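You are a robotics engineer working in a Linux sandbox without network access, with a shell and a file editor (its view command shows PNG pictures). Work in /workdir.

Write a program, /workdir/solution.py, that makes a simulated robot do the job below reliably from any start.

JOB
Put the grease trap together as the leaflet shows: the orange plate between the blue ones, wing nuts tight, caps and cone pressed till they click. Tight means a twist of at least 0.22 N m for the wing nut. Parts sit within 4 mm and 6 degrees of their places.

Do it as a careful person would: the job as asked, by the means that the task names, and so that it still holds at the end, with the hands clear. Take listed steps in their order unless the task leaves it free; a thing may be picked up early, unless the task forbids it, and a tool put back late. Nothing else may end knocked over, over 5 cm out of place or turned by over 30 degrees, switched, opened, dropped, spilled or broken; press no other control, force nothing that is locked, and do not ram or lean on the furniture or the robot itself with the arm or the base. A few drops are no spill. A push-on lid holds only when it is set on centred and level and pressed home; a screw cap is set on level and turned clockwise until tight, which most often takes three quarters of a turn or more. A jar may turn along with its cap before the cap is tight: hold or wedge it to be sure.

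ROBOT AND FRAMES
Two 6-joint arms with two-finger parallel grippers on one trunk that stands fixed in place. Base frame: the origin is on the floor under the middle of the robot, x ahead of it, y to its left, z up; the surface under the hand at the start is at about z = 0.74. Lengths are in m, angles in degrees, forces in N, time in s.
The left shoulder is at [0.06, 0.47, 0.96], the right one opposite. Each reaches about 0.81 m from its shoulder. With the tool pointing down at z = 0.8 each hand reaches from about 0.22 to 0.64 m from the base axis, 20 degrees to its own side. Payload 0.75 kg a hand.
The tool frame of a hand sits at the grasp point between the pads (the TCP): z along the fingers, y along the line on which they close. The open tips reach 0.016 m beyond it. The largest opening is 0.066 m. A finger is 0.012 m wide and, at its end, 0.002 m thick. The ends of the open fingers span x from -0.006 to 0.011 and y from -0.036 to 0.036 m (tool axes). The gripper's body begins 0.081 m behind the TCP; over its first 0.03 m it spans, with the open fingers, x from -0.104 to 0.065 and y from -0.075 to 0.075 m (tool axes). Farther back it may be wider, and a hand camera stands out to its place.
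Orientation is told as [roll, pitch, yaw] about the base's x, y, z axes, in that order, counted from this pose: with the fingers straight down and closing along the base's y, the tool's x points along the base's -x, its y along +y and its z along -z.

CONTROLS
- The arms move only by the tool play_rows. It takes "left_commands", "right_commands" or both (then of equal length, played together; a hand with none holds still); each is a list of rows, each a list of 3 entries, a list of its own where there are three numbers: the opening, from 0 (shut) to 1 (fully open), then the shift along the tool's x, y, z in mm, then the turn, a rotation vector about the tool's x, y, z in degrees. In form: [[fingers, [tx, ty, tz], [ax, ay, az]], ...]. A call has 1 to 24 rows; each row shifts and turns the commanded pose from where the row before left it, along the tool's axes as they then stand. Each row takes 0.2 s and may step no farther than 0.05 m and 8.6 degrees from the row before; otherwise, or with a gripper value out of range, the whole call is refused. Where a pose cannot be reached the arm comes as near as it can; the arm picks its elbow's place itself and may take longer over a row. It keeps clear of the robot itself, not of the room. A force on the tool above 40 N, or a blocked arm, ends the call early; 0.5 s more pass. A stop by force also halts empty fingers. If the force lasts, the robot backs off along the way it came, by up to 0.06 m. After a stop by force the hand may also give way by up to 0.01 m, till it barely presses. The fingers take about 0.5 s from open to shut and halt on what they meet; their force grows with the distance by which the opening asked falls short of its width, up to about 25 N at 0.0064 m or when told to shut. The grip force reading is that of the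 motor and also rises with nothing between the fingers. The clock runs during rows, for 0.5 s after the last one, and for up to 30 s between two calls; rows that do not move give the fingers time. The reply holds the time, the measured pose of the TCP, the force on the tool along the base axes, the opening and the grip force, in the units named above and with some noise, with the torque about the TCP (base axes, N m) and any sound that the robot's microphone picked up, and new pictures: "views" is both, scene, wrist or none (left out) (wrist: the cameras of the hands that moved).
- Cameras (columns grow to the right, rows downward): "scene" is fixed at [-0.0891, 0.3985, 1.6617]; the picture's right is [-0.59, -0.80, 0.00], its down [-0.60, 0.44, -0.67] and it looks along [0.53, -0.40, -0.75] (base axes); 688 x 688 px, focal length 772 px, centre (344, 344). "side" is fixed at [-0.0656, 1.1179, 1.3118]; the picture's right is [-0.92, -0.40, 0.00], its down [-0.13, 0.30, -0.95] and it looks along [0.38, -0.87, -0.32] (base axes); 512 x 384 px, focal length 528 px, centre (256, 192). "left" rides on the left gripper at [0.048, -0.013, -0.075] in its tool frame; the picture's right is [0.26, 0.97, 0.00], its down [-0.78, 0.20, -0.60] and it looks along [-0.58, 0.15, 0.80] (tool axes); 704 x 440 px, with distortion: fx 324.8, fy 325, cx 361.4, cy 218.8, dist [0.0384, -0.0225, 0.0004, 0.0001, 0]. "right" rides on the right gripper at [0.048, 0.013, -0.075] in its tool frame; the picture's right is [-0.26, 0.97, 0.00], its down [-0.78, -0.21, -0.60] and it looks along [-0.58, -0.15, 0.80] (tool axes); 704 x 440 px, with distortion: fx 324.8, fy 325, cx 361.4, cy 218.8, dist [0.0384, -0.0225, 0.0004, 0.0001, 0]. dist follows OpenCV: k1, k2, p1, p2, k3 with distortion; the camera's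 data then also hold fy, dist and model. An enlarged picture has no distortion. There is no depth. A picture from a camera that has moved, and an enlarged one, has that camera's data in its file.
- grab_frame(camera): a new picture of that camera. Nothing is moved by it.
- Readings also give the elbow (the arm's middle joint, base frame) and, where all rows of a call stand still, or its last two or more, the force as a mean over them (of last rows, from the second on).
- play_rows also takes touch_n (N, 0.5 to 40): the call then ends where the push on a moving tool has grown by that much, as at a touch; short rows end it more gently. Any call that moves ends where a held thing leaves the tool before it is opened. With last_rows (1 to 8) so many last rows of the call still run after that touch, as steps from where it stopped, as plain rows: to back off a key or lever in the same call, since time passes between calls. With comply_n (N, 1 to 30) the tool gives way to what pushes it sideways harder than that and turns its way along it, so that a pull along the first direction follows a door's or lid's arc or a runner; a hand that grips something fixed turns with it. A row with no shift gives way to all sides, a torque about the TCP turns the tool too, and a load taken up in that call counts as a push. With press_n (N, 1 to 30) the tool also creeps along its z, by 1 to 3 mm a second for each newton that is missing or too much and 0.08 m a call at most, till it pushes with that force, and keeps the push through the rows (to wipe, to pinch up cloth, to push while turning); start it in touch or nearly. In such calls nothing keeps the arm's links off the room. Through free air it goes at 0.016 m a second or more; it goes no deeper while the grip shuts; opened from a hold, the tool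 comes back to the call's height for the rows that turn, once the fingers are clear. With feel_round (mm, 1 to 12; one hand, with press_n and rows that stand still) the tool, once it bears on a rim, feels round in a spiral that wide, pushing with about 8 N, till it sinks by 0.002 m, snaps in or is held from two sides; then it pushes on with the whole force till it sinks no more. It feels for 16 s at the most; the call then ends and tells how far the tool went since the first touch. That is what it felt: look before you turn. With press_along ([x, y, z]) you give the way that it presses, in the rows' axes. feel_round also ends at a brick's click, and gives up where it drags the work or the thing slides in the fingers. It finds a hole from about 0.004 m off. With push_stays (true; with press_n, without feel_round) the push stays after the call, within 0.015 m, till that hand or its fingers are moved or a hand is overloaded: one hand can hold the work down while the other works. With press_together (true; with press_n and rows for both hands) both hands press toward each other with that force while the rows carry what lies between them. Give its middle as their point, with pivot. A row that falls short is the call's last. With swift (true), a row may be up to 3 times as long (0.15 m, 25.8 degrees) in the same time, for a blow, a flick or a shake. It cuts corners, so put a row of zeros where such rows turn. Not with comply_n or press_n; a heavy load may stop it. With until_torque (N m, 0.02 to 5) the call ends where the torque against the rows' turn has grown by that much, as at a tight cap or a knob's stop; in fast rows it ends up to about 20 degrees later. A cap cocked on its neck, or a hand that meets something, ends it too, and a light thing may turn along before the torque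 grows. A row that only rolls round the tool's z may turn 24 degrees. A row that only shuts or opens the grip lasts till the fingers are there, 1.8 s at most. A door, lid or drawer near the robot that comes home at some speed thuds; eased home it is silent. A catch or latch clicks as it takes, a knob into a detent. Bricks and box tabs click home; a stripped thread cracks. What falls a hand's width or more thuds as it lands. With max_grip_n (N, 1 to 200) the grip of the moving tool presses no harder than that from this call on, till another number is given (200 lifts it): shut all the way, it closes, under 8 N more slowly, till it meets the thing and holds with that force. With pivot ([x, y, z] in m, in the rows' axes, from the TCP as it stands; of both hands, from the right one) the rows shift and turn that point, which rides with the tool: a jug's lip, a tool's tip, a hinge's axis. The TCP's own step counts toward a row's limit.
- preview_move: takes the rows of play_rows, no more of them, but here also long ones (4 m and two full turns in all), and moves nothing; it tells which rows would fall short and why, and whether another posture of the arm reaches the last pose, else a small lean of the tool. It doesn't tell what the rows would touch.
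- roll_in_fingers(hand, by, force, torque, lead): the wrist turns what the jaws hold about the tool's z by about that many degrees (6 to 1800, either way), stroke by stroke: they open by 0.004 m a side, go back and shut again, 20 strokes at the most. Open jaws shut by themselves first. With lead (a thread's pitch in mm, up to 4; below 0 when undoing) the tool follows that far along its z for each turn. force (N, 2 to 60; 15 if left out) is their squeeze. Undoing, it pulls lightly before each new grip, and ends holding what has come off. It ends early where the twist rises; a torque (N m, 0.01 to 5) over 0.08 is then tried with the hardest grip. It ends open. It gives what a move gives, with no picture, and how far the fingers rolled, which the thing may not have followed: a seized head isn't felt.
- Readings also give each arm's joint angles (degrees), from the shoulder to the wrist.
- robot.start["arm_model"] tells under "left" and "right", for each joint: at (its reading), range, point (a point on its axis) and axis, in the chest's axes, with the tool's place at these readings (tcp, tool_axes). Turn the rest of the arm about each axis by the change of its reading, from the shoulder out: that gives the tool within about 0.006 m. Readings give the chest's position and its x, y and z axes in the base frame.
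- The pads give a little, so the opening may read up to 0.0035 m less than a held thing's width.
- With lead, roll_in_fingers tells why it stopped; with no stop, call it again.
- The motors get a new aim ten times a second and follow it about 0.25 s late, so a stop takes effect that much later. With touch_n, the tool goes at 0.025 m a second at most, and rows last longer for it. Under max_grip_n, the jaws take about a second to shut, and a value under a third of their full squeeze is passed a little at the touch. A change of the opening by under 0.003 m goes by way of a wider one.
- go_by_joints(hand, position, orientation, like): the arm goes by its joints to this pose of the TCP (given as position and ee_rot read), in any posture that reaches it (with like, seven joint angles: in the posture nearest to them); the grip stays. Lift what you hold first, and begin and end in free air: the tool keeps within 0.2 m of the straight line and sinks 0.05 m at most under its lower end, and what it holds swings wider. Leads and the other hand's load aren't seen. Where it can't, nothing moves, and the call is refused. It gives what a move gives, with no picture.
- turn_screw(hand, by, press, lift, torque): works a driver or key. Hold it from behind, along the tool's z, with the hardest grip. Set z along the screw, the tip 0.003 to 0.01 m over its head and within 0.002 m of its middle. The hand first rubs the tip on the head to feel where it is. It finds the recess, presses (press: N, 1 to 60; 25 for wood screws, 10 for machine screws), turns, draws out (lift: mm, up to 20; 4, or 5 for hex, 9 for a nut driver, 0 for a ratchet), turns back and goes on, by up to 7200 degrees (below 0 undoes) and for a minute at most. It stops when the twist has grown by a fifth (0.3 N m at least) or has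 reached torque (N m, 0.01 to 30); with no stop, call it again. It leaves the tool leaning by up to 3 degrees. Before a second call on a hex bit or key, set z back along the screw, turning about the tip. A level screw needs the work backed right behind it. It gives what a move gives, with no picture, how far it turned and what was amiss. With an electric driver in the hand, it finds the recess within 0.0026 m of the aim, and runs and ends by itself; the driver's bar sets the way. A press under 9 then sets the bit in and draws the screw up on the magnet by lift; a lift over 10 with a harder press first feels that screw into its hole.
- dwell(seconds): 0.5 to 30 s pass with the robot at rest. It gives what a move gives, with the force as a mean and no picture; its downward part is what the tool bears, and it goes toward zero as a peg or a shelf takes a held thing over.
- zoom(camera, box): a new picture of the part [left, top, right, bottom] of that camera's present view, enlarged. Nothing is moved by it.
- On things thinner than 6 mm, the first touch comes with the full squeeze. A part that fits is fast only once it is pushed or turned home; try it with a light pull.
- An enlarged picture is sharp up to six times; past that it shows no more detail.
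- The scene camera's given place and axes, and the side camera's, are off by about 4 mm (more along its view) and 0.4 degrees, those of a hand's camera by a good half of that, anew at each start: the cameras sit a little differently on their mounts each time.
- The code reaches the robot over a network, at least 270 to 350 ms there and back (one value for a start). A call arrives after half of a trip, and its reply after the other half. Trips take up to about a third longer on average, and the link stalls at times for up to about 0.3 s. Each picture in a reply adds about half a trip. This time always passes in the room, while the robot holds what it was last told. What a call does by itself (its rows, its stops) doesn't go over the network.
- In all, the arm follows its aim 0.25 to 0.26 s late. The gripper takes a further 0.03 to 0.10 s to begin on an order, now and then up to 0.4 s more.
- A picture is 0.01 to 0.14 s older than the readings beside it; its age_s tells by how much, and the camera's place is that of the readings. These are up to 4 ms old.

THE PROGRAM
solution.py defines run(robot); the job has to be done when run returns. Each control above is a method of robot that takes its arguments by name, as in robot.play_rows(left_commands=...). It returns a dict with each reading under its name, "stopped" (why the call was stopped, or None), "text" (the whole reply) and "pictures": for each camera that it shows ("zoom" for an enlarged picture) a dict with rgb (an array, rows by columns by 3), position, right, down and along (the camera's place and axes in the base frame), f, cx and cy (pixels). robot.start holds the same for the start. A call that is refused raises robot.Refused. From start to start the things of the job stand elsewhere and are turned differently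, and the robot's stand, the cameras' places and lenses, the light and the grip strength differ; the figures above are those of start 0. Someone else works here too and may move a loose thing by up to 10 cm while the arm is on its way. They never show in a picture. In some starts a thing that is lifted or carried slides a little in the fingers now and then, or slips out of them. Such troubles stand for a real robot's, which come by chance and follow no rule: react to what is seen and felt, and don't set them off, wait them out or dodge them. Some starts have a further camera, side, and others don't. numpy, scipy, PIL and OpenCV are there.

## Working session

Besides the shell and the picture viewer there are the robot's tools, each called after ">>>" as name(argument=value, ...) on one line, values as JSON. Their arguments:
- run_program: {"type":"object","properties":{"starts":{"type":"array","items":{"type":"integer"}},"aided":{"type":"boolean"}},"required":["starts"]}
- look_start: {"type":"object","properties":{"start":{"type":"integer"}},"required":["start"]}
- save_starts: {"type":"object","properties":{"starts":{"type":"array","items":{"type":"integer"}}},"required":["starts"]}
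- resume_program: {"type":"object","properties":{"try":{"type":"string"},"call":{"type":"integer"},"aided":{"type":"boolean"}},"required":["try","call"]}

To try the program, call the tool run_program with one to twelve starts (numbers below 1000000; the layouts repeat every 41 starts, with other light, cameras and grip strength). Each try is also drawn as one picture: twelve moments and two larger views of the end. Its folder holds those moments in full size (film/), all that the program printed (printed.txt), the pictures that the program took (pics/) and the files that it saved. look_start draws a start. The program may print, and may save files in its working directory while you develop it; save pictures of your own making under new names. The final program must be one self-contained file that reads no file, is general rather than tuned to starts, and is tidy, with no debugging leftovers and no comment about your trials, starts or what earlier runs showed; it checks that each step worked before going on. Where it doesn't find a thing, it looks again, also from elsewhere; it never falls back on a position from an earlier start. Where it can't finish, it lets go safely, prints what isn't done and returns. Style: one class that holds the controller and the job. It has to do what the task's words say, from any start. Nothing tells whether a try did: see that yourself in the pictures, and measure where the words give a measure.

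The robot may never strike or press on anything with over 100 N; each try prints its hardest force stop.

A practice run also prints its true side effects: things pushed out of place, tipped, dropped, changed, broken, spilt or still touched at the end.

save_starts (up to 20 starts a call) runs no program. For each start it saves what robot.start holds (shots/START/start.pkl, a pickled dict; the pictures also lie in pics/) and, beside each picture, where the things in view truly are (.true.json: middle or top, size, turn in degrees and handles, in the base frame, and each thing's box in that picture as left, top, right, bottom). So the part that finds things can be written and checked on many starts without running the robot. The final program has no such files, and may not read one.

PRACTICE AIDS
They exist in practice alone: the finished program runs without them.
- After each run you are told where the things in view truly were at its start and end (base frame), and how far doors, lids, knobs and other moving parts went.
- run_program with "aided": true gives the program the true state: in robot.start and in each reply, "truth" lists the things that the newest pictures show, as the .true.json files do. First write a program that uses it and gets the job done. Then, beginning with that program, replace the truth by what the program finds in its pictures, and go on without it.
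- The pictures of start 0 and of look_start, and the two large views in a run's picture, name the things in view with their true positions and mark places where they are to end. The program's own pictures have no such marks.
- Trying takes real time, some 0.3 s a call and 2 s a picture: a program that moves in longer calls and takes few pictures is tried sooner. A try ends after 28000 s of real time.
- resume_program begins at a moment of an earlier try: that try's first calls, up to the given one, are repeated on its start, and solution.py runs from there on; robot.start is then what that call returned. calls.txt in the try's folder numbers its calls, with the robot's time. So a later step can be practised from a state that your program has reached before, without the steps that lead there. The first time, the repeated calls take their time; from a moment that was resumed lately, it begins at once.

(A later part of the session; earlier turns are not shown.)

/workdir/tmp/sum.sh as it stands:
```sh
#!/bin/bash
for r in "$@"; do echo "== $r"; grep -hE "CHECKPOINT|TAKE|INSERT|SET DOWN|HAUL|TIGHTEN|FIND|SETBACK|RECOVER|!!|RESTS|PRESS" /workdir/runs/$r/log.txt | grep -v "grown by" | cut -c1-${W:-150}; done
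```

```bash
cd /workdir; tmp/sum.sh 031_start2; tail -5 runs/031_start3/log.txt | cut -c1-150
```

```text
== 031_start2
[2 t0 r4] FIND {'tank', 'pipe', 'weir', 'baffle out', 'rack', 'lid', 'cap', 'nut out', 'baffle in', 'cone', 'vent', 'nut in', 'basket'}
[21 t51 r72] CHECKPOINT surveyed
[21 t51 r74] TAKE basket left tilt 10 cost 0.5
[34 t75 r99] SET DOWN basket left [0.42 0.35 0.74]
[45 t99 r126] TAKE cap right tilt 20 cost 0.7
[60 t138 r158] SET DOWN cap right [ 0.36 -0.25  0.74]
[72 t162 r186] TAKE nut in left tilt 20 cost 2.6
[84 t192 r209] SET DOWN nut in left [0.42 0.49 0.74]
[94 t215 r235] TAKE nut out right tilt 0 cost 0.0
[103 t239 r256] SET DOWN nut out right [ 0.52 -0.59  0.74]
[114 t260 r282] TAKE cone right tilt 0 cost 0.0
[125 t283 r301] SET DOWN cone right [ 0.52 -0.29  0.74]
[135 t300 r323] TAKE pipe left tilt 10 cost 0.1
[145 t326 r345] SET DOWN pipe left [ 0.34 -0.01  0.74]
[158 t347 r373] TAKE pipe right tilt 0 cost 0.0
[172 t382 r407] SET DOWN pipe right [ 0.42 -0.59  0.74]
[173 t386 r411]   !! play_rows stopped in row 9 (right hand): the held thing left the tool; the commanded pose is now the measured one {}
[173 t386 r411] SETBACK the move was stopped: stopped in row 9 (right hand): the held thing left the tool; the commanded pose is now the measured one
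[174 t388 r412] CHECKPOINT setback
[174 t388 r412] RECOVER
[180 t396 r418] FIND {'pipe'}
[184 t406 r433] TAKE pipe right tilt 0 cost 0.0
[195 t433 r457] SET DOWN pipe right [ 0.42 -0.59  0.74]
[208 t463 r497] CHECKPOINT haul
[208 t463 r497] HAUL [0.38 0.02 0.74]
[226 t501 r545]   !! play_rows stopped in row 1 (left hand): the held thing left the tool; the commanded pose is now the measured one {}
[226 t501 r545] SETBACK the move was stopped: stopped in row 1 (left hand): the held thing left the tool; the commanded pose is now the measured one
[227 t502 r547] CHECKPOINT setback
[227 t502 r547] RECOVER
[238 t522 r569] CHECKPOINT haul
[238 t522 r569] HAUL [0.38 0.02 0.74]
[240 t525 r575] SETBACK not where it was: lid, tank
[241 t528 r577] CHECKPOINT setback
[241 t528 r577] RECOVER
[245 t534 r582] FIND {'tank', 'lid'}
[253 t563 r618] CHECKPOINT haul
[253 t563 r618] HAUL [0.38 0.02 0.74]
[286 t628 r693] CHECKPOINT hauled
[286 t628 r693] TAKE basket left tilt 0 cost 0.2
[295 t651 r715] INSERT basket
[318 t686 r759] RESTS 0.2
[324 t696 r770] CHECKPOINT basket
[324 t696 r770] TAKE baffle in left tilt 28 cost 3.6
[332 t710 r787] INSERT baffle in
[361 t753 r851] RESTS -1.3
[367 t762 r862] CHECKPOINT baffle in
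[367 t762 r862] TAKE baffle out left tilt 35 cost 2.3
[376 t779 r882] INSERT baffle out
[407 t825 r946] RESTS -0.9
[413 t834 r956] CHECKPOINT baffle out
[413 t834 r956] TAKE weir left tilt 42 cost 3.0
[424 t854 r978] INSERT weir
[453 t898 r1035] RESTS -1.2
[459 t907 r1045] CHECKPOINT weir
[459 t907 r1046] TAKE pipe right tilt 0 cost 0.0
[469 t929 r1068] INSERT pipe
[482 t973 r1139]   !! play_rows None {'the right tool went since the first touch': [-0.0002, -0.0024, -0.0031]}
[483 t974 r1142] PRESS 9 height -3.6 clicks 0 [ 6.5   8.1  -0.9   0.13 -0.14  0.05]
[484 t974 r1145] RESTS -1.0
[490 t984 r1157] CHECKPOINT pipe
[490 t984 r1157] TAKE cap right tilt 0 cost 0.4
[499 t1001 r1176] INSERT cap
[510 t1039 r1239]   !! play_rows None {'the right tool went since the first touch': [0.0022, -0.0005, -0.0038]}
[511 t1040 r1242] PRESS 9 height 2.1 clicks 0 [ 2.1   3.8   1.   -0.22  0.13  0.04]
[513 t1060 r1286]   !! play_rows None {'the right tool went since the first touch': [-0.0007, -0.0015, -0.0004]}
[514 t1061 r1289] PRESS 17 height 6.0 clicks 0 [ 2.6   3.5   2.   -0.21  0.17  0.07]
[525 t1087 r1348]   !! play_rows stopped in row 4 (right hand): it sank and bears again, or is held from two sides; the commanded pose is now the meas
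[526 t1088 r1350] PRESS 9 height -2.6 clicks 1 [ 4.7   7.4   1.3  -0.2   0.13 -0.02]
[526 t1088 r1350] RESTS -2.6
[531 t1096 r1360] CHECKPOINT cap
[531 t1096 r1360] TAKE lid right tilt 20 cost 1.0
[540 t1112 r1381] INSERT lid
[558 t1144 r1433] RESTS 2.9
[564 t1153 r1447] CHECKPOINT lid
[564 t1153 r1447] TAKE nut in left tilt 0 cost 1.6
[568 t1168 r1462] SETBACK not where it was: nut in
[569 t1170 r1464] CHECKPOINT setback
[569 t1170 r1464] RECOVER
[573 t1178 r1471] FIND {'nut in'}
[576 t1184 r1483] TAKE nut in left tilt 0 cost 0.2
[585 t1201 r1502] SET DOWN nut in left [0.4  0.53 0.74]
[595 t1218 r1526] TAKE nut in left tilt 0 cost 0.0
[605 t1233 r1543] SET DOWN nut in left [0.4  0.53 0.74]
[616 t1249 r1565] TAKE nut in left tilt 0 cost 0.0
[625 t1262 r1582] SET DOWN nut in left [0.4  0.53 0.74]
[636 t1279 r1606] TAKE nut in left tilt 0 cost 0.0
[643 t1290 r1620] SET DOWN nut in left [0.4  0.53 0.74]
[653 t1305 r1640] TAKE nut in left tilt 0 cost 0.0
[662 t1318 r1657] SET DOWN nut in left [0.4  0.53 0.74]
[672 t1333 r1678] TAKE nut in left tilt 0 cost 0.0
[681 t1347 r1693] SET DOWN nut in left [0.4  0.53 0.74]
[692 t1363 r1716] TAKE nut in left tilt 0 cost 0.0
[703 t1380 r1735] SET DOWN nut in left [0.4  0.53 0.74]
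[714 t1396 r1757] TAKE nut in left tilt 0 cost 0.0
[722 t1408 r1773] SET DOWN nut in left [0.4  0.53 0.74]
[733 t1424 r1794] TAKE nut in left tilt 0 cost 0.0
[741 t1436 r1809] SET DOWN nut in left [0.4  0.53 0.74]
[752 t1453 r1833] TAKE nut in left tilt 0 cost 0.0
[761 t1466 r1851] SET DOWN nut in left [0.4  0.53 0.74]
[771 t1481 r1873] TAKE nut in left tilt 0 cost 0.0
[779 t1493 r1890] SET DOWN nut in left [0.4  0.53 0.74]
[789 t1508 r1914] TAKE nut in left tilt 0 cost 0.0
[796 t1519 r1929] SET DOWN nut in left [0.4  0.53 0.74]
[807 t1535 r1952] TAKE nut in left tilt 0 cost 0.0
[815 t1548 r1968] SET DOWN nut in left [0.4  0.53 0.74]
[826 t1564 r1990] TAKE nut in left tilt 0 cost 0.0
[834 t1577 r2005] SET DOWN nut in left [0.4  0.53 0.74]
[844 t1592 r2027] TAKE nut in left tilt 0 cost 0.0
[851 t1603 r2042] SET DOWN nut in left [0.4  0.53 0.74]
[861 t1618 r2063] TAKE nut in left tilt 0 cost 0.0
[869 t1630 r2078] SET DOWN nut in left [0.4  0.53 0.74]
[880 t1647 r2103] TAKE nut in left tilt 0 cost 0.0
[887 t1658 r2116] SET DOWN nut in left [0.4  0.53 0.74]
[897 t1673 r2138] TAKE nut in left tilt 0 cost 0.0
[904 t1684 r2152] SET DOWN nut in left [0.4  0.53 0.74]
[915 t1700 r2177] TAKE nut in left tilt 0 cost 0.0
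[922 t1712 r2191] SET DOWN nut in left [0.4  0.53 0.74]
[933 t1728 r2213] TAKE nut in left tilt 0 cost 0.0
[941 t1740 r2228] SET DOWN nut in left [0.4  0.53 0.74]
[952 t1756 r2247] TAKE nut in left tilt 0 cost 0.0
[960 t1769 r2262] SET DOWN nut in left [0.4  0.53 0.74]
[970 t1783 r2282] TAKE nut in left tilt 0 cost 0.0
[977 t1794 r2295] SET DOWN nut in left [0.4  0.53 0.74]
[987 t1809 r2318] TAKE nut in left tilt 0 cost 0.0
[994 t1820 r2331] SET DOWN nut in left [0.4  0.53 0.74]
[1005 t1837 r2352] TAKE nut in left tilt 0 cost 0.0
[1015 t1852 r2369] SET DOWN nut in left [0.4  0.53 0.74]
[1026 t1868 r2389] TAKE nut in left tilt 0 cost 0.0
[1035 t1881 r2406] SET DOWN nut in left [0.4  0.53 0.74]
[1046 t1898 r2428] TAKE nut in left tilt 0 cost 0.0
[1053 t1909 r2441] SET DOWN nut in left [0.4  0.53 0.74]
[1064 t1925 r2462] TAKE nut in left tilt 0 cost 0.0
[1071 t1936 r2475] SET DOWN nut in left [0.4  0.53 0.74]
[1082 t1952 r2497] TAKE nut in left tilt 0 cost 0.0
[1090 t1964 r2512] SET DOWN nut in left [0.4  0.53 0.74]
[1101 t1980 r2534] TAKE nut in left tilt 0 cost 0.0
[1108 t1991 r2549] SET DOWN nut in left [0.4  0.53 0.74]
[1119 t2008 r2572] TAKE nut in left tilt 0 cost 0.0
[1126 t2018 r2587] SET DOWN nut in left [0.4  0.53 0.74]
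[1136 t2033 r2609] TAKE nut in left tilt 0 cost 0.0
[1145 t2047 r2625] SET DOWN nut in left [0.4  0.53 0.74]
[1156 t2064 r2649] TAKE nut in left tilt 0 cost 0.0
[1164 t2076 r2666] SET DOWN nut in left [0.4  0.53 0.74]
[1174 t2091 r2686] TAKE nut in left tilt 0 cost 0.0
[1182 t2103 r2701] SET DOWN nut in left [0.4  0.53 0.74]
[1192 t2118 r2720] TAKE nut in left tilt 0 cost 0.0
[1199 t2129 r2734] SET DOWN nut in left [0.4  0.53 0.74]
[1210 t2145 r2755] TAKE nut in left tilt 0 cost 0.0
[1219 t2159 r2771] SET DOWN nut in left [0.4  0.53 0.74]
[1231 t2176 r2793] TAKE nut in left tilt 0 cost 0.0
[1238 t2188 r2807] SET DOWN nut in left [0.4  0.53 0.74]
[1248 t2203 r2830] TAKE nut in left tilt 0 cost 0.0
[1256 t2215 r2845] SET DOWN nut in left [0.4  0.53 0.74]
[1268 t2233 r2872] TAKE nut in left tilt 0 cost 0.0
[1275 t2244 r2888] SET DOWN nut in left [0.4  0.53 0.74]
[1285 t2259 r2911] TAKE nut in left tilt 0 cost 0.0
[1292 t2270 r2926] SET DOWN nut in left [0.4  0.53 0.74]
[1303 t2286 r2949] TAKE nut in left tilt 0 cost 0.0
[1311 t2299 r2965] SET DOWN nut in left [0.4  0.53 0.74]
[1322 t2316 r2987] TAKE nut in left tilt 0 cost 0.0
[1329 t2327 r3000] SET DOWN nut in left [0.4  0.53 0.74]
[1340 t2343 r3019] RECOVER
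[692 t1505 r2025]  opening 44.2 [44.8]
[693 t1507 r2027]  drive r  5 to [ 0.39 -0.08  0.91] miss [0.37 0.64 2.7 ] [ 0.  -0.1  0.3] F [ 8.6  8.4 -1.5] op 44.8 
[694 t1509 r2028]  drive r  3 to [ 0.39 -0.08  0.93] miss [-0.22 -0.17 -1.55] [-0.  -0.1 -0.3] F [ 1.2  0.7 -5.4] op 65.8 {'rest': 2}
[695 t1510 r2030] CHECKPOINT vent
[697 t1518 r2035]  drive r 23 to [ 0.25 -0.54  1.02] miss [-0.22  0.91  4.73] [-0.2 -0.7  0.3] F [ 5.4 -0.9  2.8] op 65.8 {'rest': 2}
```

View /workdir/runs/031_start2/film.png

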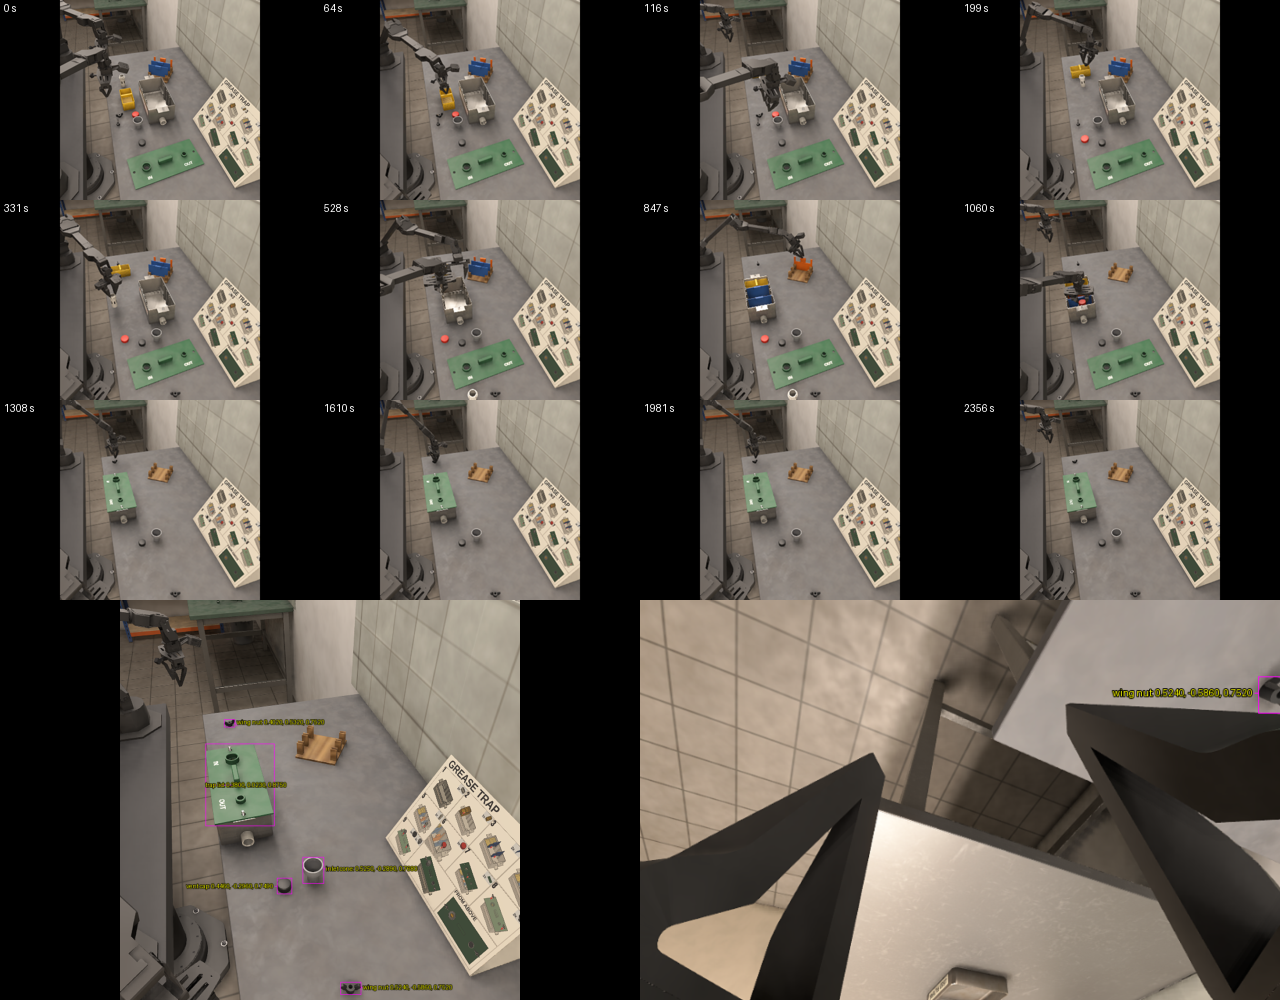

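```bash
cd /workdir; L=runs/031_start2/log.txt; awk -F'[][ ]' '$2>=166 && $2<=186' $L | cut -c1-190; echo ......; awk -F'[][ ]' '$2>=216 && $2<=254' $L | cut -c1-190
```

```text
[166 t375 r397]  drive r  1 to [ 0.35 -0.01  0.85] miss [-0.75 -1.52 -1.63] [-0.   0.2  0. ] F [ -6.8 -10.8   0.4] op 45.0 
[167 t376 r398]  drive r  2 to [ 0.35 -0.01  0.83] miss [1.36 0.84 1.48] [ 0.2 -0.2 -0.1] F [1.1 1.7 3. ] op 45.0 
[168 t378 r399]  drive r  1 to [ 0.35 -0.01  0.83] miss [0.04 1.13 0.76] [ 0.2 -0.2 -0.1] F [3.7 6.5 1.1] op 45.0 
[169 t379 r401]  drive r  1 to [ 0.35 -0.01  0.83] miss [-0.36  0.75  0.17] [ 0.1 -0.1 -0.1] F [1.  2.3 1.7] op 45.0 
[170 t380 r402]  opening 0 [30.4]
[171 t382 r405]  drive r  4 to [ 0.35 -0.01  0.86] miss [ 0.46  0.13 -2.59] [-0.2  0.1  0.1] F [ 1.7  4.6 -5.5] op 30.4 {'rest': 2}
[172 t382 r406] picture v042_right.jpg
[172 t382 r407]    tank       ok  m0.98 n41 s0 step [-0.02 -0.06 -0.37] [ 0.07 -0.01 -0.03] | est-true [-0.68 -0.57  0.69] yaw -0 lean 0.1/0
[172 t382 r407]    rack       ok  m0.77 n140 s1 step [-0.55  0.74 -0.21] [0.03 0.02 0.03] 
[172 t382 r407]    pipe       ok  m0.63 n303 s1 step [ 0.09 -0.67 -0.22] [-0.66 -0.13  0.14] | est-true [-1.   -1.36 -0.13] yaw -72 lean 0.8/0
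[172 t382 r407] SET DOWN pipe right [ 0.42 -0.59  0.74]
[173 t386 r411]   !! play_rows stopped in row 9 (right hand): the held thing left the tool; the commanded pose is now the measured one {}
[173 t386 r411] SETBACK the move was stopped: stopped in row 9 (right hand): the held thing left the tool; the commanded pose is now the measured one
[174 t388 r412] CHECKPOINT setback
[174 t388 r412] RECOVER
[177 t391 r415]  drive r  1 to [ 0.36 -0.02  0.92] miss [ 0.01 -0.39 -0.69] [ 0.1  0.1 -0. ] F [ 8.8 13.3  0.4] op 0.0 {'free': False}
[178 t393 r416]  opening 8.0 [7.8]
[179 t394 r417]  drive r  4 to [ 0.36 -0.03  0.95] miss [-1.76 -2.02 -0.51] [ 0.1 -0.   0.1] F [-0.1  0.5 -5.6] op 7.8 
[180 t396 r418]  drive r  1 to [ 0.36 -0.03  0.95] miss [-0.88 -0.77  6.17] [ 0.5 -0.3  0.1] F [ -8.1 -11.1  -3.5] op 7.8 
[180 t396 r418] FIND {'pipe'}
[182 t406 r425]  drive r 36 to [ 0.23 -0.68  0.96] miss [ 2.62 -3.04  8.76] [-0.6 -0.6  0.2] F [ 5.7 -5.5  1.9] op 65.9 {'rest': 2}
[183 t406 r427] picture v043_scene.jpg
[183 t406 r427]    tank       ok  m0.67 n470 s2 step [ 0.22 -0.17 -0.1 ] [ 0.   -0.05  0.03] 
[183 t406 r427]    rack       ok  m0.71 n138 s2 step [0.23 0.   0.18] [-0.05  0.   -0.03] 
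[183 t406 r427]    lid        ok  m0.74 n526 s1 step [ 0.16 -0.16 -0.08] [ 0.02 -0.02 -0.03] | est-true [-0.57 -1.13 -0.02] yaw 0 lean 0.0/0
[183 t406 r427]   confirm pipe scene [ 0.35 -0.01  0.74] -90
[184 t406 r430] picture v044_scene.jpg
[184 t406 r430]    pipe       ok  m0.69 n404 s2 step [-0.04  0.07 -0.36] [-0.11  0.07 -1.16] | est-true [-0.39 -0.11  0.42] yaw -43 lean 0.0/0
[184 t406 r430]   -> True
[184 t406 r433] TAKE pipe right tilt 0 cost 0.0
[186 t420 r441]  drive r 37 to [ 0.35 -0.01  0.88] miss [-0.43  1.16 -3.73] [-0.3  0.2  0. ] F [ -9.  -13.4  -1.4] op 65.9 {'rest': 2}
......
[216 t482 r515] picture v050_right.jpg
[216 t482 r516]    rack       BAD m0.64 n16 s8 step [-0.9  -2.67 -7.93] [-0.79  0.32  0.16] | est-true [ 0.03 -0.81  0.53] yaw -0 lean 0.1/0
[216 t482 r516]    tank       ok  m0.76 n306 s1 step [-0.39 -0.51 -0.25] [-0.02  0.18  0.05] | est-true [-0.41 -0.45  0.72] yaw -0 lean 0.0/0
[217 t485 r519]  drive r  3 to [ 0.51 -0.14  0.88] miss [-0.27 -1.56 -0.12] [-0.  -0.1  0.6] F [2.3 0.9 3. ] op 16.9 
[218 t487 r520]  drive r  3 to [ 0.51 -0.14  0.86] miss [0.79 0.12 0.98] [-0.1 -0.  -0.2] F [2.1 1.6 3.9] op 16.9 
[219 t488 r522]  opening 0 [2.8, 2.7]
[220 t490 r526]  drive l  4 to [0.51 0.05 0.87] miss [ -4.2    0.1  -12.11] [ 1.1  0.5 -0.3] F [  6.4  -6.2 -13.7] op 2.8 {'free': False}
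[220 t490 r526]  drive r  4 to [ 0.51 -0.14  0.88] miss [ -4.27   0.44 -12.29] [-0.9  0.9  0.2] F [  9.6   7.2 -11.4] op 2.7 {'free': False}
[221 t492 r530]  drive l  4 to [0.49 0.06 0.87] miss [ -2.17   1.3  -12.52] [ 0.7  0.4 -0.3] F [ 20.2 -16.8 -11.6] op 2.8 {'free': False}
[221 t492 r530]  drive r  4 to [ 0.48 -0.13  0.88] miss [ -2.78   1.2  -12.1 ] [-0.8  0.9  0.1] F [ 14.5  10.9 -10.3] op 2.7 {'free': False}
[222 t494 r533]  drive l  4 to [0.46 0.06 0.87] miss [ -3.43   0.43 -11.84] [ 0.9  0.7 -0.3] F [ 17.4 -14.4 -11.5] op 2.8 {'free': False}
[222 t494 r533]  drive r  4 to [ 0.46 -0.12  0.88] miss [ -4.16   0.52 -11.6 ] [-1.   0.9  0. ] F [ 15.   12.5 -10.2] op 2.7 {'free': False}
[223 t496 r536]  drive l  4 to [0.44 0.07 0.87] miss [ -3.74  -0.29 -11.64] [ 1.   0.7 -0.3] F [ 15.8 -15.1 -13.2] op 2.8 {'free': False}
[223 t496 r536]  drive r  4 to [ 0.44 -0.11  0.88] miss [ -3.93  -1.01 -11.42] [-0.8  1.1  0.1] F [14.1 11.8 -9.5] op 2.7 {'free': False}
[224 t498 r539]  drive l  4 to [0.41 0.08 0.87] miss [ -3.77  -0.55 -11.63] [ 0.9  0.7 -0.1] F [ 13.8 -14.  -13.5] op 2.8 {'free': False}
[224 t498 r539]  drive r  4 to [ 0.41 -0.1   0.88] miss [ -3.3   -0.92 -11.18] [-0.9  0.8  0.1] F [ 13.7  13.  -10.9] op 2.7 {'free': False}
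[225 t500 r542]  drive l  4 to [0.39 0.09 0.87] miss [-1.51  0.5   2.42] [-0.3 -0.5 -0.1] F [ 8.7 -6.6 -2.3] op 0.0 {'free': False}
[225 t500 r542]  drive r  4 to [ 0.39 -0.09  0.88] miss [  3.44  -6.42 -13.66] [-1.2  0.4 -0.2] F [ 16.4  14.2 -17. ] op 2.7 {'free': False}
[226 t501 r545]   !! play_rows stopped in row 1 (left hand): the held thing left the tool; the commanded pose is now the measured one {}
[226 t501 r545] SETBACK the move was stopped: stopped in row 1 (left hand): the held thing left the tool; the commanded pose is now the measured one
[227 t502 r547] CHECKPOINT setback
[227 t502 r547] RECOVER
[230 t506 r552]  drive l  1 to [0.39 0.09 0.88] miss [0.43 0.32 0.21] [-0.1 -0.1 -0. ] F [ 4.4 -4.6 -2.1] op 0.0 {'free': False}
[231 t507 r554]  opening 8.0 [7.7]
[232 t508 r556]  drive r  1 to [ 0.39 -0.1   0.86] miss [-0.1  0.  -0. ] [-0.  0. -0.] F [ 3.3  2.6 -2.4] op 2.7 {'free': False}
[233 t510 r557]  opening 10.7 [10.9]
[234 t512 r559]  drive l  4 to [0.39 0.09 0.91] miss [-0.3   0.68  0.59] [ 0.  -0.5 -0.2] F [ 0.5 -0.5 -5.3] op 8.0 
[235 t514 r561]  drive l  6 to [0.39 0.09 0.95] miss [-0.82  0.92  1.24] [ 0.1 -0.3  0.1] F [ 1.1 -0.7 -4.9] op 8.0 
[236 t516 r562]  drive r  4 to [ 0.39 -0.1   0.89] miss [ 0.75 -0.23 -1.8 ] [-0.2 -0.5 -0.2] F [ 1.   0.1 -6.2] op 10.9 
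[237 t518 r564]  drive r  8 to [ 0.39 -0.1   0.95] miss [ 0.25 -0.49  0.19] [-0.  -0.   0.1] F [-0.5  0.3 -6. ] op 10.9 
[238 t522 r569] CHECKPOINT haul
[238 t522 r569] HAUL [0.38 0.02 0.74]
[239 t525 r572]  drive l 10 to [0.51 0.05 0.91] miss [-1.56 -0.81 -2.65] [ 0.1  0.3 -0.1] F [-12.4   7.9  -1.2] op 66.0 {'rest': 2}
[240 t525 r574] picture v051_left.jpg
[240 t525 r574]    lid        BAD m0.11 n164 s2 step [-0.9   0.58 -2.28] [0.22 0.37 0.03] | est-true [-0.07 -1.06  0.02] yaw 0 lean 0.0/0
[240 t525 r575]    tank       BAD m0.09 n310 s12 step [ 3.05  2.6  -1.99] [ 0.57 -0.31  0.03] | est-true [118.59 -38.45   0.72] yaw -0 lean 0.0/0
[240 t525 r575] SETBACK not where it was: lid, tank
[241 t528 r577] CHECKPOINT setback
[241 t528 r577] RECOVER
[242 t530 r578]  drive l  1 to [0.51 0.05 0.91] miss [-0.71  0.08  0.62] [ 0.   0.2 -0.1] F [-0.7  0.8 -0.7] op 66.0 {'free': False}
[243 t531 r579]  opening 74.0 [66.0]
[244 t533 r581]  drive l  4 to [0.51 0.05 0.94] miss [-0.08  0.11  3.07] [-0.   0.  -0.2] F [-0.3  0.8 -4.2] op 66.0 
[245 t534 r582]  drive l  1 to [0.51 0.05 0.95] miss [-0.32  0.11 -4.98] [-0.   0.2  0.2] F [ 3.8 -2.9 -1.2] op 66.0 
[245 t534 r582] FIND {'tank', 'lid'}
[247 t541 r588]  drive l 24 to [0.25 0.54 0.96] miss [2.39 1.04 7.26] [ 0.3 -1.   0.1] F [5.4 2.1 1.2] op 66.0 {'rest': 2}
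[249 t550 r595]  drive r 32 to [ 0.23 -0.68  0.96] miss [1.25 0.97 4.06] [-0.4 -0.7 -0. ] F [ 3.2 -3.9  0.1] op 65.6 {'rest': 2}
[250 t550 r597] picture v052_scene.jpg
[250 t550 r597]    rack       ok  m0.77 n197 s0 step [ 0.07 -0.06  0.02] [-0.03 -0.02 -0.  ] 
[250 t550 r599]   confirm tank scene [ 0.47 -0.01  0.74] -91
[251 t550 r603] picture v053_scene.jpg
[251 t550 r604]    tank       ok  m0.71 n399 s1 step [-0.03  0.05  0.21] [ 0.05 -0.05 -0.01] 
[251 t550 r604]   -> True
[251 t550 r606]   confirm lid scene [ 0.53 -0.43  0.74] 4
[252 t550 r609] picture v054_scene.jpg
[252 t550 r611]    lid        ok  m0.76 n870 s0 step [-0.01  0.02  0.05] [ 0.01 -0.06 -0.02] | est-true [-0.16 -1.21  0.27] yaw 0 lean 0.0/0
[252 t550 r611]   -> True
[253 t563 r618] CHECKPOINT haul
[253 t563 r618] HAUL [0.38 0.02 0.74]
[254 t569 r622]  drive l 22 to [0.39 0.08 0.91] miss [-0.3   0.07 -5.32] [0.3 0.5 0.4] F [-7.1  6.6  1. ] op 66.0 {'rest': 2}
```

```bash
cd /workdir; L=runs/031_start2/log.txt; awk -F'[][ ]' '$2>=490 && $2<=590' $L | cut -c1-190
```

```text
[490 t984 r1157] CHECKPOINT pipe
[490 t984 r1157] TAKE cap right tilt 0 cost 0.4
[491 t990 r1162]  drive r 20 to [ 0.37 -0.25  0.81] miss [ 1.35 -0.78  6.02] [ 0.6 -0.2 -0.2] F [1.4 1.5 3.1] op 66.2 {'rest': 2}
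[492 t990 r1164] picture v090_right.jpg
[492 t990 r1164]    tank       ok  m0.82 n38 s1 step [-0.22 -0.56 -0.13] [0.06 0.01 0.15] | est-true [-0.08  0.22 -0.11] yaw 0 lean 0.1/0
[492 t990 r1164]    lid        ok  m0.91 n172 s1 step [0.98 0.44 0.3 ] [-0.19  0.03  0.12] | est-true [-0.09 -1.45 -0.04] yaw 0 lean 0.1/0
[492 t990 r1164]    cap        ok  m0.88 n90 s3 step [-0.78  0.19 -0.3 ] [ 0.05 -0.08 -0.18] | est-true [-1.3  -0.99  0.24] yaw -18 lean 0.0/0
[493 t993 r1166]  drive r  4 to [ 0.37 -0.25  0.78] miss [ 1.14  1.87 -0.01] [ 0.1 -0.3  0.2] F [ 0.4 -1.3  2.8] op 55.0 
[494 t994 r1167]  drive r  1 to [ 0.37 -0.25  0.78] miss [-0.35  0.53 -1.14] [-0.1  0.3  0.1] F [ 4.   4.1 -5.8] op 55.0 
[495 t996 r1168]  drive r  2 to [ 0.37 -0.25  0.76] miss [0.78 0.53 1.8 ] [-0.   0.1  0.2] F [1.9 1.2 4.4] op 55.0 
[496 t997 r1169]  drive r  1 to [ 0.37 -0.25  0.76] miss [0.64 0.01 0.3 ] [ 0.1  0.2 -0.2] F [1.8 1.5 3.5] op 55.0 
[497 t999 r1171]  opening 0 [38.5]
[498 t1001 r1174]  drive r  5 to [ 0.37 -0.25  0.79] miss [-0.45 -2.32 -4.3 ] [-0.  -0.  -0.4] F [ 0.1  0.  -7.2] op 38.5 {'rest': 2}
[499 t1001 r1176] picture v091_right.jpg
[499 t1001 r1176]    lid        ok  m0.92 n180 s3 step [ 0.14 -0.44 -0.68] [-0.26  0.06  0.09] | est-true [-0.02 -1.5  -0.02] yaw 0 lean 0.1/0
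[499 t1001 r1176]    cap        ok  m0.88 n97 s0 step [-0.53 -0.14 -0.36] [ 0.41 -0.09 -0.05] | est-true [-0.33 -0.42 -0.74] yaw -17 lean 0.7/0
[499 t1001 r1176] INSERT cap
[500 t1008 r1185]  drive r 21 to [ 0.38 -0.07  0.89] miss [-0.39 -0.72 -2.16] [-0.6  0.1 -0.1] F [ 0.6 -0.6  2.4] op 38.5 {'rest': 2}
[501 t1008 r1187] picture v092_right.jpg
[501 t1008 r1187]    tank       ok  m0.63 n223 s7 step [-0.15 -0.34  0.74] [ 0.42  0.65 -0.04] | est-true [ 0.26  0.21 -0.07] yaw -0 lean 0.1/0
[501 t1008 r1187]    rack       ok  m0.79 n113 s4 step [0.8  0.06 0.7 ] [-0.06 -0.26 -0.18] 
[501 t1008 r1188]    pipe       ok  m0.68 n122 s2 step [ 0.3  -0.41 -0.2 ] [-0.11 -0.06 -0.02] | est-true [ 0.23  0.32 -0.06] yaw -45 lean 0.5/0
[501 t1008 r1188]    cap        ok  m0.91 n99 s2 step [-0.08 -0.06  0.37] [ 0.2  -0.37 -0.61] | est-true [ 0.19 -0.09  0.07] yaw -18 lean 1.2/1
[502 t1011 r1191]  drive r  3 to [ 0.38 -0.07  0.86] miss [ 0.21 -0.63  0.76] [ 0.2  0.2 -0.1] F [0.8 2.3 3.8] op 38.5 
[503 t1011 r1193] picture v093_scene.jpg
[503 t1011 r1193]    tank       ok  m0.67 n166 s4 step [-0.24  0.14  0.12] [-0.08 -0.13 -0.15] | est-true [-0.06  0.17 -0.04] yaw -0 lean 0.1/0
[503 t1011 r1193]    pipe       BAD m0.64 n19 s1 step [-0.05  0.17  0.21] [0.08 0.16 0.06] | est-true [ 0.01  0.44 -0.04] yaw -45 lean 0.5/0
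[503 t1011 r1193]    cap        ok  m0.91 n34 s3 step [ 0.96 -0.21 -0.3 ] [-0.27  0.35 -0.1 ] | est-true [ 0.06 -0.04  0.14] yaw -18 lean 0.7/1
[504 t1011 r1196] picture v094_right.jpg
[504 t1011 r1197]    tank       ok  m0.62 n184 s6 step [ 0.11 -0.28 -0.2 ] [0.07 0.19 0.27] | est-true [ 0.06  0.07 -0.05] yaw -0 lean 0.1/0
[504 t1011 r1197]    pipe       ok  m0.74 n88 s20 step [1.49 2.94 8.94] [ 7.73 -3.12  0.47] | est-true [1.68 3.21 8.44] yaw -44 lean 7.9/0
[504 t1011 r1197]    cap        ok  m0.78 n98 s1 step [-0.08  0.16  0.13] [-0.05 -0.01 -0.01] | est-true [ 0.55  0.21 -0.58] yaw -18 lean 0.9/1
[505 t1015 r1200]  drive r  1 to [ 0.38 -0.08  0.87] miss [ 1.31 -0.93 -0.99] [-0.1  0.1  0.2] F [ 8.8  9.8 -3.1] op 38.5 
[506 t1016 r1201]  drive r  1 to [ 0.38 -0.08  0.87] miss [ 0.64 -0.75  0.01] [ 0.1 -0.   0.1] F [ 3.4  4.7 -1. ] op 38.5 
[507 t1017 r1203]  drive r  1 to [ 0.38 -0.08  0.86] miss [-0.95  2.32  2.12] [ 0.4 -0.2 -0.4] F [1.1 2.  4. ] op 38.5 
[508 t1019 r1204]  drive r  1 to [ 0.38 -0.08  0.86] miss [-1.37 -1.04 -1.65] [-0.3  0.3  0.1] F [-6.3 -7.3  0.5] op 38.5 
[509 t1020 r1206]  drive r  1 to [ 0.38 -0.08  0.86] miss [ 0.23 -0.1   0.67] [-0.  -0.1 -0.2] F [ 1.4  3.2 -4.6] op 38.5 
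[510 t1039 r1239]   !! play_rows None {'the right tool went since the first touch': [0.0022, -0.0005, -0.0038]}
[511 t1040 r1242] PRESS 9 height 2.1 clicks 0 [ 2.1   3.8   1.   -0.22  0.13  0.04]
[512 t1040 r1244] picture v095_right.jpg
[512 t1040 r1244]    cap        ok  m0.73 n73 s22 step [-0.55 -0.63 -0.57] [-0.48 -0.03 -0.13] | est-true [ 0.24  0.62 -1.67] yaw -17 lean 10.0/3
[512 t1040 r1245]    pipe       ok  m0.49 n241 s25 step [ 0.86 -2.23 -4.46] [-4.1  -0.36 -0.86] | est-true [1.49 1.06 3.93] yaw -47 lean 4.9/0
[513 t1060 r1286]   !! play_rows None {'the right tool went since the first touch': [-0.0007, -0.0015, -0.0004]}
[514 t1061 r1289] PRESS 17 height 6.0 clicks 0 [ 2.6   3.5   2.   -0.21  0.17  0.07]
[515 t1061 r1291] picture v096_right.jpg
[515 t1061 r1292]    cap        ok  m0.65 n88 s24 step [ 0.05  0.07 -0.94] [-0.65  0.39  0.03] | est-true [ 0.19  1.08 -1.15] yaw -16 lean 11.1/4
[515 t1061 r1292]    pipe       ok  m0.57 n252 s9 step [-2.39 -0.52 -2.89] [-5.26  2.96  0.76] | est-true [ 0.15 -0.3   0.87] yaw -44 lean 2.0/1
[516 t1061 r1296] picture v097_scene.jpg
[516 t1061 r1296]    tank       ok  m0.68 n143 s12 step [-0.22 -0.37 -0.25] [-0.26 -0.1  -0.12] | est-true [ 0.   -0.07 -0.05] yaw -0 lean 0.1/0
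[516 t1061 r1297]    pipe       ok  m0.73 n31 s6 step [-0.15 -0.6  -1.2 ] [-0.43 -0.53 -1.09] | est-true [-0.01 -0.95 -0.21] yaw -46 lean 2.6/1
[516 t1061 r1297]    cap        BAD m0.30 n20 s0 step [ 0.02 -0.02 -0.14] [-0.06  0.01  0.06] | est-true [-0.03  0.81 -1.79] yaw -16 lean 11.1/4
[517 t1061 r1301] picture v098_right.jpg
[517 t1061 r1301]    tank       ok  m0.60 n161 s11 step [-0.01  0.94  1.31] [ 0.48 -0.02  0.1 ] | est-true [ 0.01 -0.04 -0.04] yaw -0 lean 0.1/0
[517 t1061 r1302]    pipe       ok  m0.60 n255 s1 step [ 0.01 -0.18  0.13] [-0.09  0.12  0.16] | est-true [-0.18 -1.74  0.05] yaw -45 lean 2.8/1
[517 t1061 r1302]    cap        ok  m0.69 n85 s17 step [-0.02  0.05 -0.77] [-0.55  0.36  0.02] | est-true [-0.16  0.45 -2.3 ] yaw -16 lean 10.1/4
[518 t1066 r1306]  drive r  2 to [ 0.39 -0.07  0.86] miss [-1.07 -0.6  -3.33] [-0.3  0.2  0. ] F [ 0.6 -0.4 -5.7] op 38.5 {'free': False}
[519 t1068 r1309]  drive r  5 to [ 0.38 -0.07  0.86] miss [ 0.2  -0.95 -1.68] [-0.2 -0.1  0.2] F [-6.3 -8.7 -1. ] op 38.5 
[520 t1068 r1312] picture v099_scene.jpg
[520 t1068 r1312]    tank       ok  m0.66 n163 s4 step [-0.15  0.16  0.12] [-0.07 -0.12 -0.09] | est-true [-0.03  0.03 -0.03] yaw -0 lean 0.1/0
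[520 t1068 r1312]    pipe       BAD m0.73 n15 s16 step [ 0.41 -0.46 -0.83] [0.06 0.35 0.02] | est-true [-0.19 -0.67  1.02] yaw -45 lean 2.8/0
[520 t1068 r1312]    cap        ok  m0.50 n34 s3 step [ 0.4  -0.66 -0.56] [ 0.28 -0.15  0.01] | est-true [-0.16 -0.48 -3.49] yaw -15 lean 2.8/16
[521 t1068 r1316] picture v100_right.jpg
[521 t1068 r1316]    tank       ok  m0.62 n188 s4 step [ 0.18 -0.21  0.21] [ 0.22 -0.28  0.16] | est-true [-0.01 -0.01 -0.03] yaw -0 lean 0.1/0
[521 t1068 r1317]    pipe       ok  m0.61 n98 s33 step [ 0.96 -1.53  0.09] [ 0.35 -0.27  0.57] | est-true [ 0.13 -1.23  1.36] yaw -45 lean 2.6/0
[521 t1068 r1317]    cap        ok  m0.67 n98 s14 step [-0.01  0.12 -0.6 ] [-0.47  0.59  0.11] | est-true [ 0.12  0.01 -2.79] yaw -15 lean 3.1/16
[522 t1073 r1320]  drive r  1 to [ 0.38 -0.07  0.86] miss [0.29 0.49 0.86] [-0.   0.1 -0. ] F [ 8.6 10.6 -2.4] op 38.5 
[523 t1074 r1322]  drive r  1 to [ 0.38 -0.07  0.86] miss [0.34 0.58 1.28] [ 0.2 -0.  -0.2] F [0.9 2.  2.5] op 38.5 
[524 t1075 r1324]  drive r  1 to [ 0.38 -0.07  0.86] miss [ 0.18 -0.34 -0.64] [ 0.1 -0.1  0. ] F [1.4 1.  3.5] op 38.5 
[525 t1087 r1348]   !! play_rows stopped in row 4 (right hand): it sank and bears again, or is held from two sides; the commanded pose is now the measured one {'the right tool went since the
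[526 t1088 r1350] PRESS 9 height -2.6 clicks 1 [ 4.7   7.4   1.3  -0.2   0.13 -0.02]
[526 t1088 r1350] RESTS -2.6
[527 t1089 r1352]  drive r  1 to [ 0.38 -0.07  0.84] miss [-0.1  0.  -0. ] [-0.  0. -0.] F [ 2.2  3.1 -0.1] op 38.2 {'free': False}
[528 t1090 r1354]  opening 48.8 [48.2]
[529 t1092 r1357]  drive r  5 to [ 0.38 -0.07  0.86] miss [-0.65 -0.81 -2.15] [-0.   0.2  0. ] F [ 0.3 -0.1 -5.4] op 48.2 
[530 t1094 r1359]  drive r  3 to [ 0.38 -0.07  0.89] miss [ 0.86  0.31 -1.01] [0.1 0.1 0. ] F [ 0.4  0.6 -6.2] op 65.9 {'rest': 2}
[531 t1096 r1360] CHECKPOINT cap
[531 t1096 r1360] TAKE lid right tilt 20 cost 1.0
[533 t1103 r1367]  drive r 25 to [ 0.54 -0.43  0.82] miss [ 0.84 -1.77 -0.38] [ 0.3  0.2 -0.2] F [3.6 0.6 2.8] op 65.9 {'rest': 2}
[534 t1103 r1369] picture v101_right.jpg
[534 t1103 r1369]    lid        ok  m0.66 n455 s3 step [-0.59  0.18  0.13] [-0.44 -0.13 -0.02] | est-true [-0.07 -1.51  0.02] yaw 0 lean 0.1/0
[535 t1106 r1371]  drive r  3 to [ 0.54 -0.43  0.8 ] miss [0.13 3.   2.97] [-0.2 -0.1  0.3] F [2.4 0.8 3.2] op 30.1 
[536 t1107 r1372]  drive r  1 to [ 0.54 -0.43  0.8 ] miss [-0.19 -0.12 -0.97] [ 0.2 -0.2 -0.3] F [4.1 1.1 2.7] op 30.1 
[537 t1109 r1374]  drive r  3 to [ 0.54 -0.43  0.77] miss [-0.53  0.15  0.61] [-0.1 -0.1  0.1] F [-6.8 -0.7  3. ] op 30.1 
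[538 t1110 r1376]  opening 0 [15.7]
[539 t1112 r1378]  drive r  4 to [ 0.54 -0.43  0.8 ] miss [-2.94 -0.09 -5.66] [-0.1  0.5  0. ] F [ 2.   1.1 -8.3] op 15.7 {'rest': 2}
[540 t1112 r1380] picture v102_right.jpg
[540 t1112 r1381]    lid        ok  m0.59 n364 s2 step [-0.59  0.67  0.02] [-0.45 -0.06 -0.41] | est-true [-0.88 -1.57 -0.1 ] yaw -0 lean 0.7/0
[540 t1112 r1381] INSERT lid
[542 t1124 r1398]  drive r 40 to [0.38 0.01 0.92] miss [-1.83 -1.53  2.1 ] [-0.5 -0.1  0.3] F [-1.3 -1.5  0.8] op 15.7 {'rest': 2}
[543 t1124 r1400] picture v103_right.jpg
[543 t1124 r1400]    lid        ok  m0.71 n367 s17 step [-0.54 -0.08  0.2 ] [ 0.06 -0.58  0.33] | est-true [-0.18  0.12  0.46] yaw -1 lean 0.8/1
[544 t1126 r1402]  drive r  1 to [0.38 0.01 0.91] miss [-1.17 -2.63 -3.97] [-0.9  0.6  0.2] F [-6.8 -9.3 -1.7] op 15.7 
[545 t1127 r1404]  drive r  1 to [0.38 0.01 0.91] miss [-0.73  1.   -2.02] [-0.1  0.1 -0.3] F [ 5.5  7.  -5.9] op 15.7 
[546 t1127 r1406] picture v104_scene.jpg
[546 t1127 r1407]    tank       ok  m0.62 n73 s6 step [-0.24 -0.79  0.01] [-0.23  0.02  0.04] | est-true [-0.27 -0.72 -0.02] yaw -0 lean 0.1/0
[546 t1127 r1407]    lid        ok  m0.76 n464 s6 step [ 0.38 -1.41  1.66] [-0.12 -0.4  -0.05] | est-true [-0.26 -1.27  1.27] yaw -0 lean 0.3/0
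[547 t1127 r1410] picture v105_right.jpg
[547 t1127 r1411]    lid        ok  m0.73 n361 s4 step [-0.27 -0.    0.  ] [ 0.   -0.18  0.14] | est-true [-0.31 -1.36  1.69] yaw -0 lean 0.4/0
[548 t1131 r1413]  drive r  1 to [0.38 0.01 0.91] miss [0.14 2.1  4.14] [ 0.5 -0.3  0.2] F [-0.3  1.5  0.7] op 15.7 
[549 t1132 r1414]  drive r  1 to [0.38 0.01 0.91] miss [0.88 1.52 3.79] [ 0.5 -0.4 -0.1] F [1.8 1.5 1.4] op 15.7 
[550 t1133 r1416]  drive r  1 to [0.38 0.01 0.91] miss [-0.11  0.34 -0.14] [-0.1  0.   0.1] F [0.9 2.1 1.1] op 15.7 
[551 t1135 r1417]  drive r  1 to [0.38 0.01 0.9 ] miss [-0.19  0.15  1.69] [-0.1  0.  -0. ] F [3.1 3.9 0.2] op 15.7 {'free': False}
[552 t1136 r1419]  drive r  1 to [0.38 0.01 0.9 ] miss [-0.74 -0.68 -0.18] [-0.3  0.2  0.1] F [0.4 1.  1.6] op 15.7 {'free': False}
[553 t1137 r1421]  drive r  1 to [0.38 0.01 0.9 ] miss [-0.47 -0.66 -0.81] [-0.2  0.2  0. ] F [1.4 1.4 1.7] op 15.7 {'free': False}
[554 t1138 r1423]  drive r  1 to [0.38 0.01 0.89] miss [-0.23 -0.54 -1.04] [-0.2  0.2 -0. ] F [2.  1.6 1. ] op 15.7 {'free': False}
[555 t1140 r1425]  drive r  1 to [0.38 0.01 0.89] miss [-0.5  -1.3  -2.13] [-0.3  0.2  0.1] F [ 2.3  3.5 -4. ] op 15.7 {'free': False}
[556 t1141 r1427]  drive r  1 to [0.38 0.01 0.89] miss [ 0.38 -0.62  0.27] [ 0.  -0.2  0. ] F [-2.6 -2.8  2.3] op 15.7 {'free': False}
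[557 t1142 r1430]  drive r  1 to [0.38 0.01 0.88] miss [ 0.4  -0.62  3.19] [ 0.1 -0.1  0. ] F [-2.7 -3.4  5.2] op 15.6 {'free': False}
[558 t1144 r1433]  drive r  1 to [0.38 0.01 0.88] miss [0.85 0.66 6.11] [ 0.5 -0.3 -0. ] F [2.1 1.9 9.8] op 15.7 {'free': False}
[558 t1144 r1433] RESTS 2.9
[559 t1145 r1437]  drive r  1 to [0.38 0.01 0.89] miss [ 0.22  0.19 -0.09] [ 0.1  0.  -0. ] F [4.6 6.5 0.1] op 15.6 {'free': False}
[560 t1146 r1439]  opening 24.0 [23.5]
[561 t1149 r1441]  drive r  7 to [0.38 0.01 0.92] miss [ 1.14 -0.44 -0.2 ] [ 0.1 -0.4 -0.1] F [ 0.7  1.8 -5.8] op 23.5 
[562 t1151 r1443]  drive r  3 to [0.38 0.01 0.94] miss [ 0.38  1.77 -1.86] [-0.1  0.2  0.1] F [ 0.3  1.5 -4.7] op 65.9 {'rest': 2}
[563 t1151 r1445] picture v106_right.jpg
[563 t1151 r1445]    lid        ok  m0.61 n453 s11 step [0.81 1.84 2.76] [ 0.02 -0.3  -0.07] | est-true [-0.59 -1.42 -0.55] yaw -0 lean 0.2/0
[564 t1153 r1447] CHECKPOINT lid
[564 t1153 r1447] TAKE nut in left tilt 0 cost 1.6
[566 t1162 r1455]  drive r 34 to [ 0.23 -0.68  0.96] miss [-1.84  2.98  3.27] [-0.3 -0.5  0. ] F [ 5.2 -4.8  1.3] op 65.9 {'rest': 2}
[567 t1168 r1460]  drive l 19 to [0.42 0.49 0.81] miss [ 0.89  0.38 -0.5 ] [ 0.1  0.3 -0.2] F [-6.2  0.   1.9] op 66.3 {'rest': 2}
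[568 t1168 r1462] picture v107_left.jpg
[568 t1168 r1462]    nut in     BAD m0.00 n154 s0 step [0.23 0.52 0.14] [ 0.02 -0.01 -0.01] | est-true [ 52.5  -38.91  -0.07] yaw 14 lean 0.0/0
[568 t1168 r1462] SETBACK not where it was: nut in
[569 t1170 r1464] CHECKPOINT setback
[569 t1170 r1464] RECOVER
[570 t1171 r1465]  drive l  1 to [0.43 0.49 0.81] miss [-0.3  -0.02  0.09] [-0.   0.1 -0. ] F [-2.3  0.8 -1.1] op 66.3 {'free': False}
[571 t1172 r1466]  opening 74.3 [66.3]
[572 t1174 r1468]  drive l  4 to [0.42 0.49 0.84] miss [-2.51  0.03 -1.22] [0.1 0.3 0.3] F [-0.8  0.1 -5.9] op 66.3 
[573 t1178 r1471]  drive l 14 to [0.42 0.49 0.95] miss [ 1.18 -0.27 -1.06] [-0.1  0.1 -0. ] F [ 0.9  0.  -6. ] op 66.3 
[573 t1178 r1471] FIND {'nut in'}
[574 t1184 r1476]  drive l 19 to [0.25 0.54 0.96] miss [-0.1   0.89  0.85] [ 0.2 -0.5  0.2] F [5.8 2.4 1.7] op 66.3 {'rest': 2}
[575 t1184 r1478] picture v108_scene.jpg
[575 t1184 r1478]    tank       ok  m0.60 n100 s4 step [-0.62  0.84  0.14] [-0.15 -0.    0.02] 
[575 t1184 r1478]    rack       ok  m0.75 n338 s17 step [-0.54 -1.3  -0.67] [-0.03 -0.02 -0.07] 
[575 t1184 r1479]    lid        ok  m0.70 n291 s5 step [0.95 0.9  0.45] [ 0.07  0.06 -0.05] | est-true [ 0.1  -0.08 -0.2 ] yaw -0 lean 0.1/0
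[575 t1184 r1479]   confirm nut in scene [0.37 0.53 0.74] 77
[576 t1184 r1482] picture v109_scene.jpg
[576 t1184 r1482]    nut in     ok  m0.86 n175 s0 step [ 0.02 -0.09  0.07] [ 0.01 -0.06 -0.13] | est-true [ 0.29 -0.92 -0.17] yaw 0 lean 0.0/0
[576 t1184 r1482]   -> True
[576 t1184 r1483] TAKE nut in left tilt 0 cost 0.2
[577 t1191 r1487]  drive l 15 to [0.37 0.53 0.81] miss [ 0.46 -0.67  1.06] [-0.1 -0.1 -0.5] F [-5.2 -0.1  2.5] op 66.3 {'rest': 2}
[578 t1191 r1489] picture v110_left.jpg
[578 t1191 r1489]    nut in     ok  m0.73 n148 s12 step [2.92 2.59 1.69] [ 0.05 -0.43 -0.43] | est-true [ 0.64 -0.26 -0.23] yaw -0 lean 0.0/0
[579 t1194 r1491]  drive l  3 to [0.37 0.53 0.79] miss [ 0.95 -0.69  0.21] [ 0.1 -0.1 -0.1] F [ 2.3 -0.5  3.3] op 32.9 
[580 t1195 r1493]  drive l  3 to [0.37 0.53 0.76] miss [-1.12  0.32  1.34] [ 0.3 -0.  -0.1] F [0.8 0.3 2.7] op 32.9 
[581 t1196 r1494]  drive l  1 to [0.37 0.53 0.76] miss [-1.6  -0.73 -0.5 ] [-0.2  0.1  0.1] F [-3.9 -1.5  3.3] op 32.9 
[582 t1198 r1495]  drive l  1 to [0.37 0.53 0.76] miss [ 0.1  -0.3   0.42] [-0.1 -0.1  0.1] F [-4.9 -0.7  1. ] op 32.9 
[583 t1199 r1497]  opening 0 [17.9]
[584 t1201 r1500]  drive l  5 to [0.37 0.53 0.79] miss [ 0.43  1.05 -0.71] [-0.  -0.  -0.3] F [ 0.2  0.5 -6.3] op 17.9 {'rest': 2}
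[585 t1201 r1502] picture v111_left.jpg
[585 t1201 r1502]    nut in     ok  m0.82 n186 s1 step [-0.41  0.07 -0.1 ] [0.82 0.47 0.39] | est-true [ 0.88  0.21 -0.01] yaw 0 lean 0.9/0
[585 t1201 r1502] SET DOWN nut in left [0.4  0.53 0.74]
[586 t1206 r1508]  drive l 14 to [0.41 0.53 0.79] miss [-0.18  0.95 -0.38] [0.2 0.1 0.8] F [-6.3 -0.3  0.9] op 17.9 {'rest': 2}
[587 t1206 r1510] picture v112_left.jpg
[587 t1206 r1510]    nut in     ok  m0.81 n182 s0 step [ 0.07  0.04 -0.18] [-0.01 -0.2  -0.07] | est-true [1.67 0.1  0.37] yaw -0 lean 0.3/1
[588 t1209 r1512]  drive l  4 to [0.41 0.53 0.76] miss [ 1.3   0.38 -0.23] [-0.1 -0.2 -0.2] F [1.5 0.9 3.4] op 17.9 
[589 t1210 r1514]  drive l  1 to [0.41 0.53 0.76] miss [0.39 0.04 0.69] [-0.  -0.2 -0.2] F [ 2.  -0.2  2.8] op 17.9 {'free': False}
[590 t1212 r1516]  drive l  1 to [0.41 0.53 0.76] miss [0.09 0.37 2.99] [-0.  -0.2 -0.2] F [-7.   0.  11.4] op 17.9 {'free': False}
```

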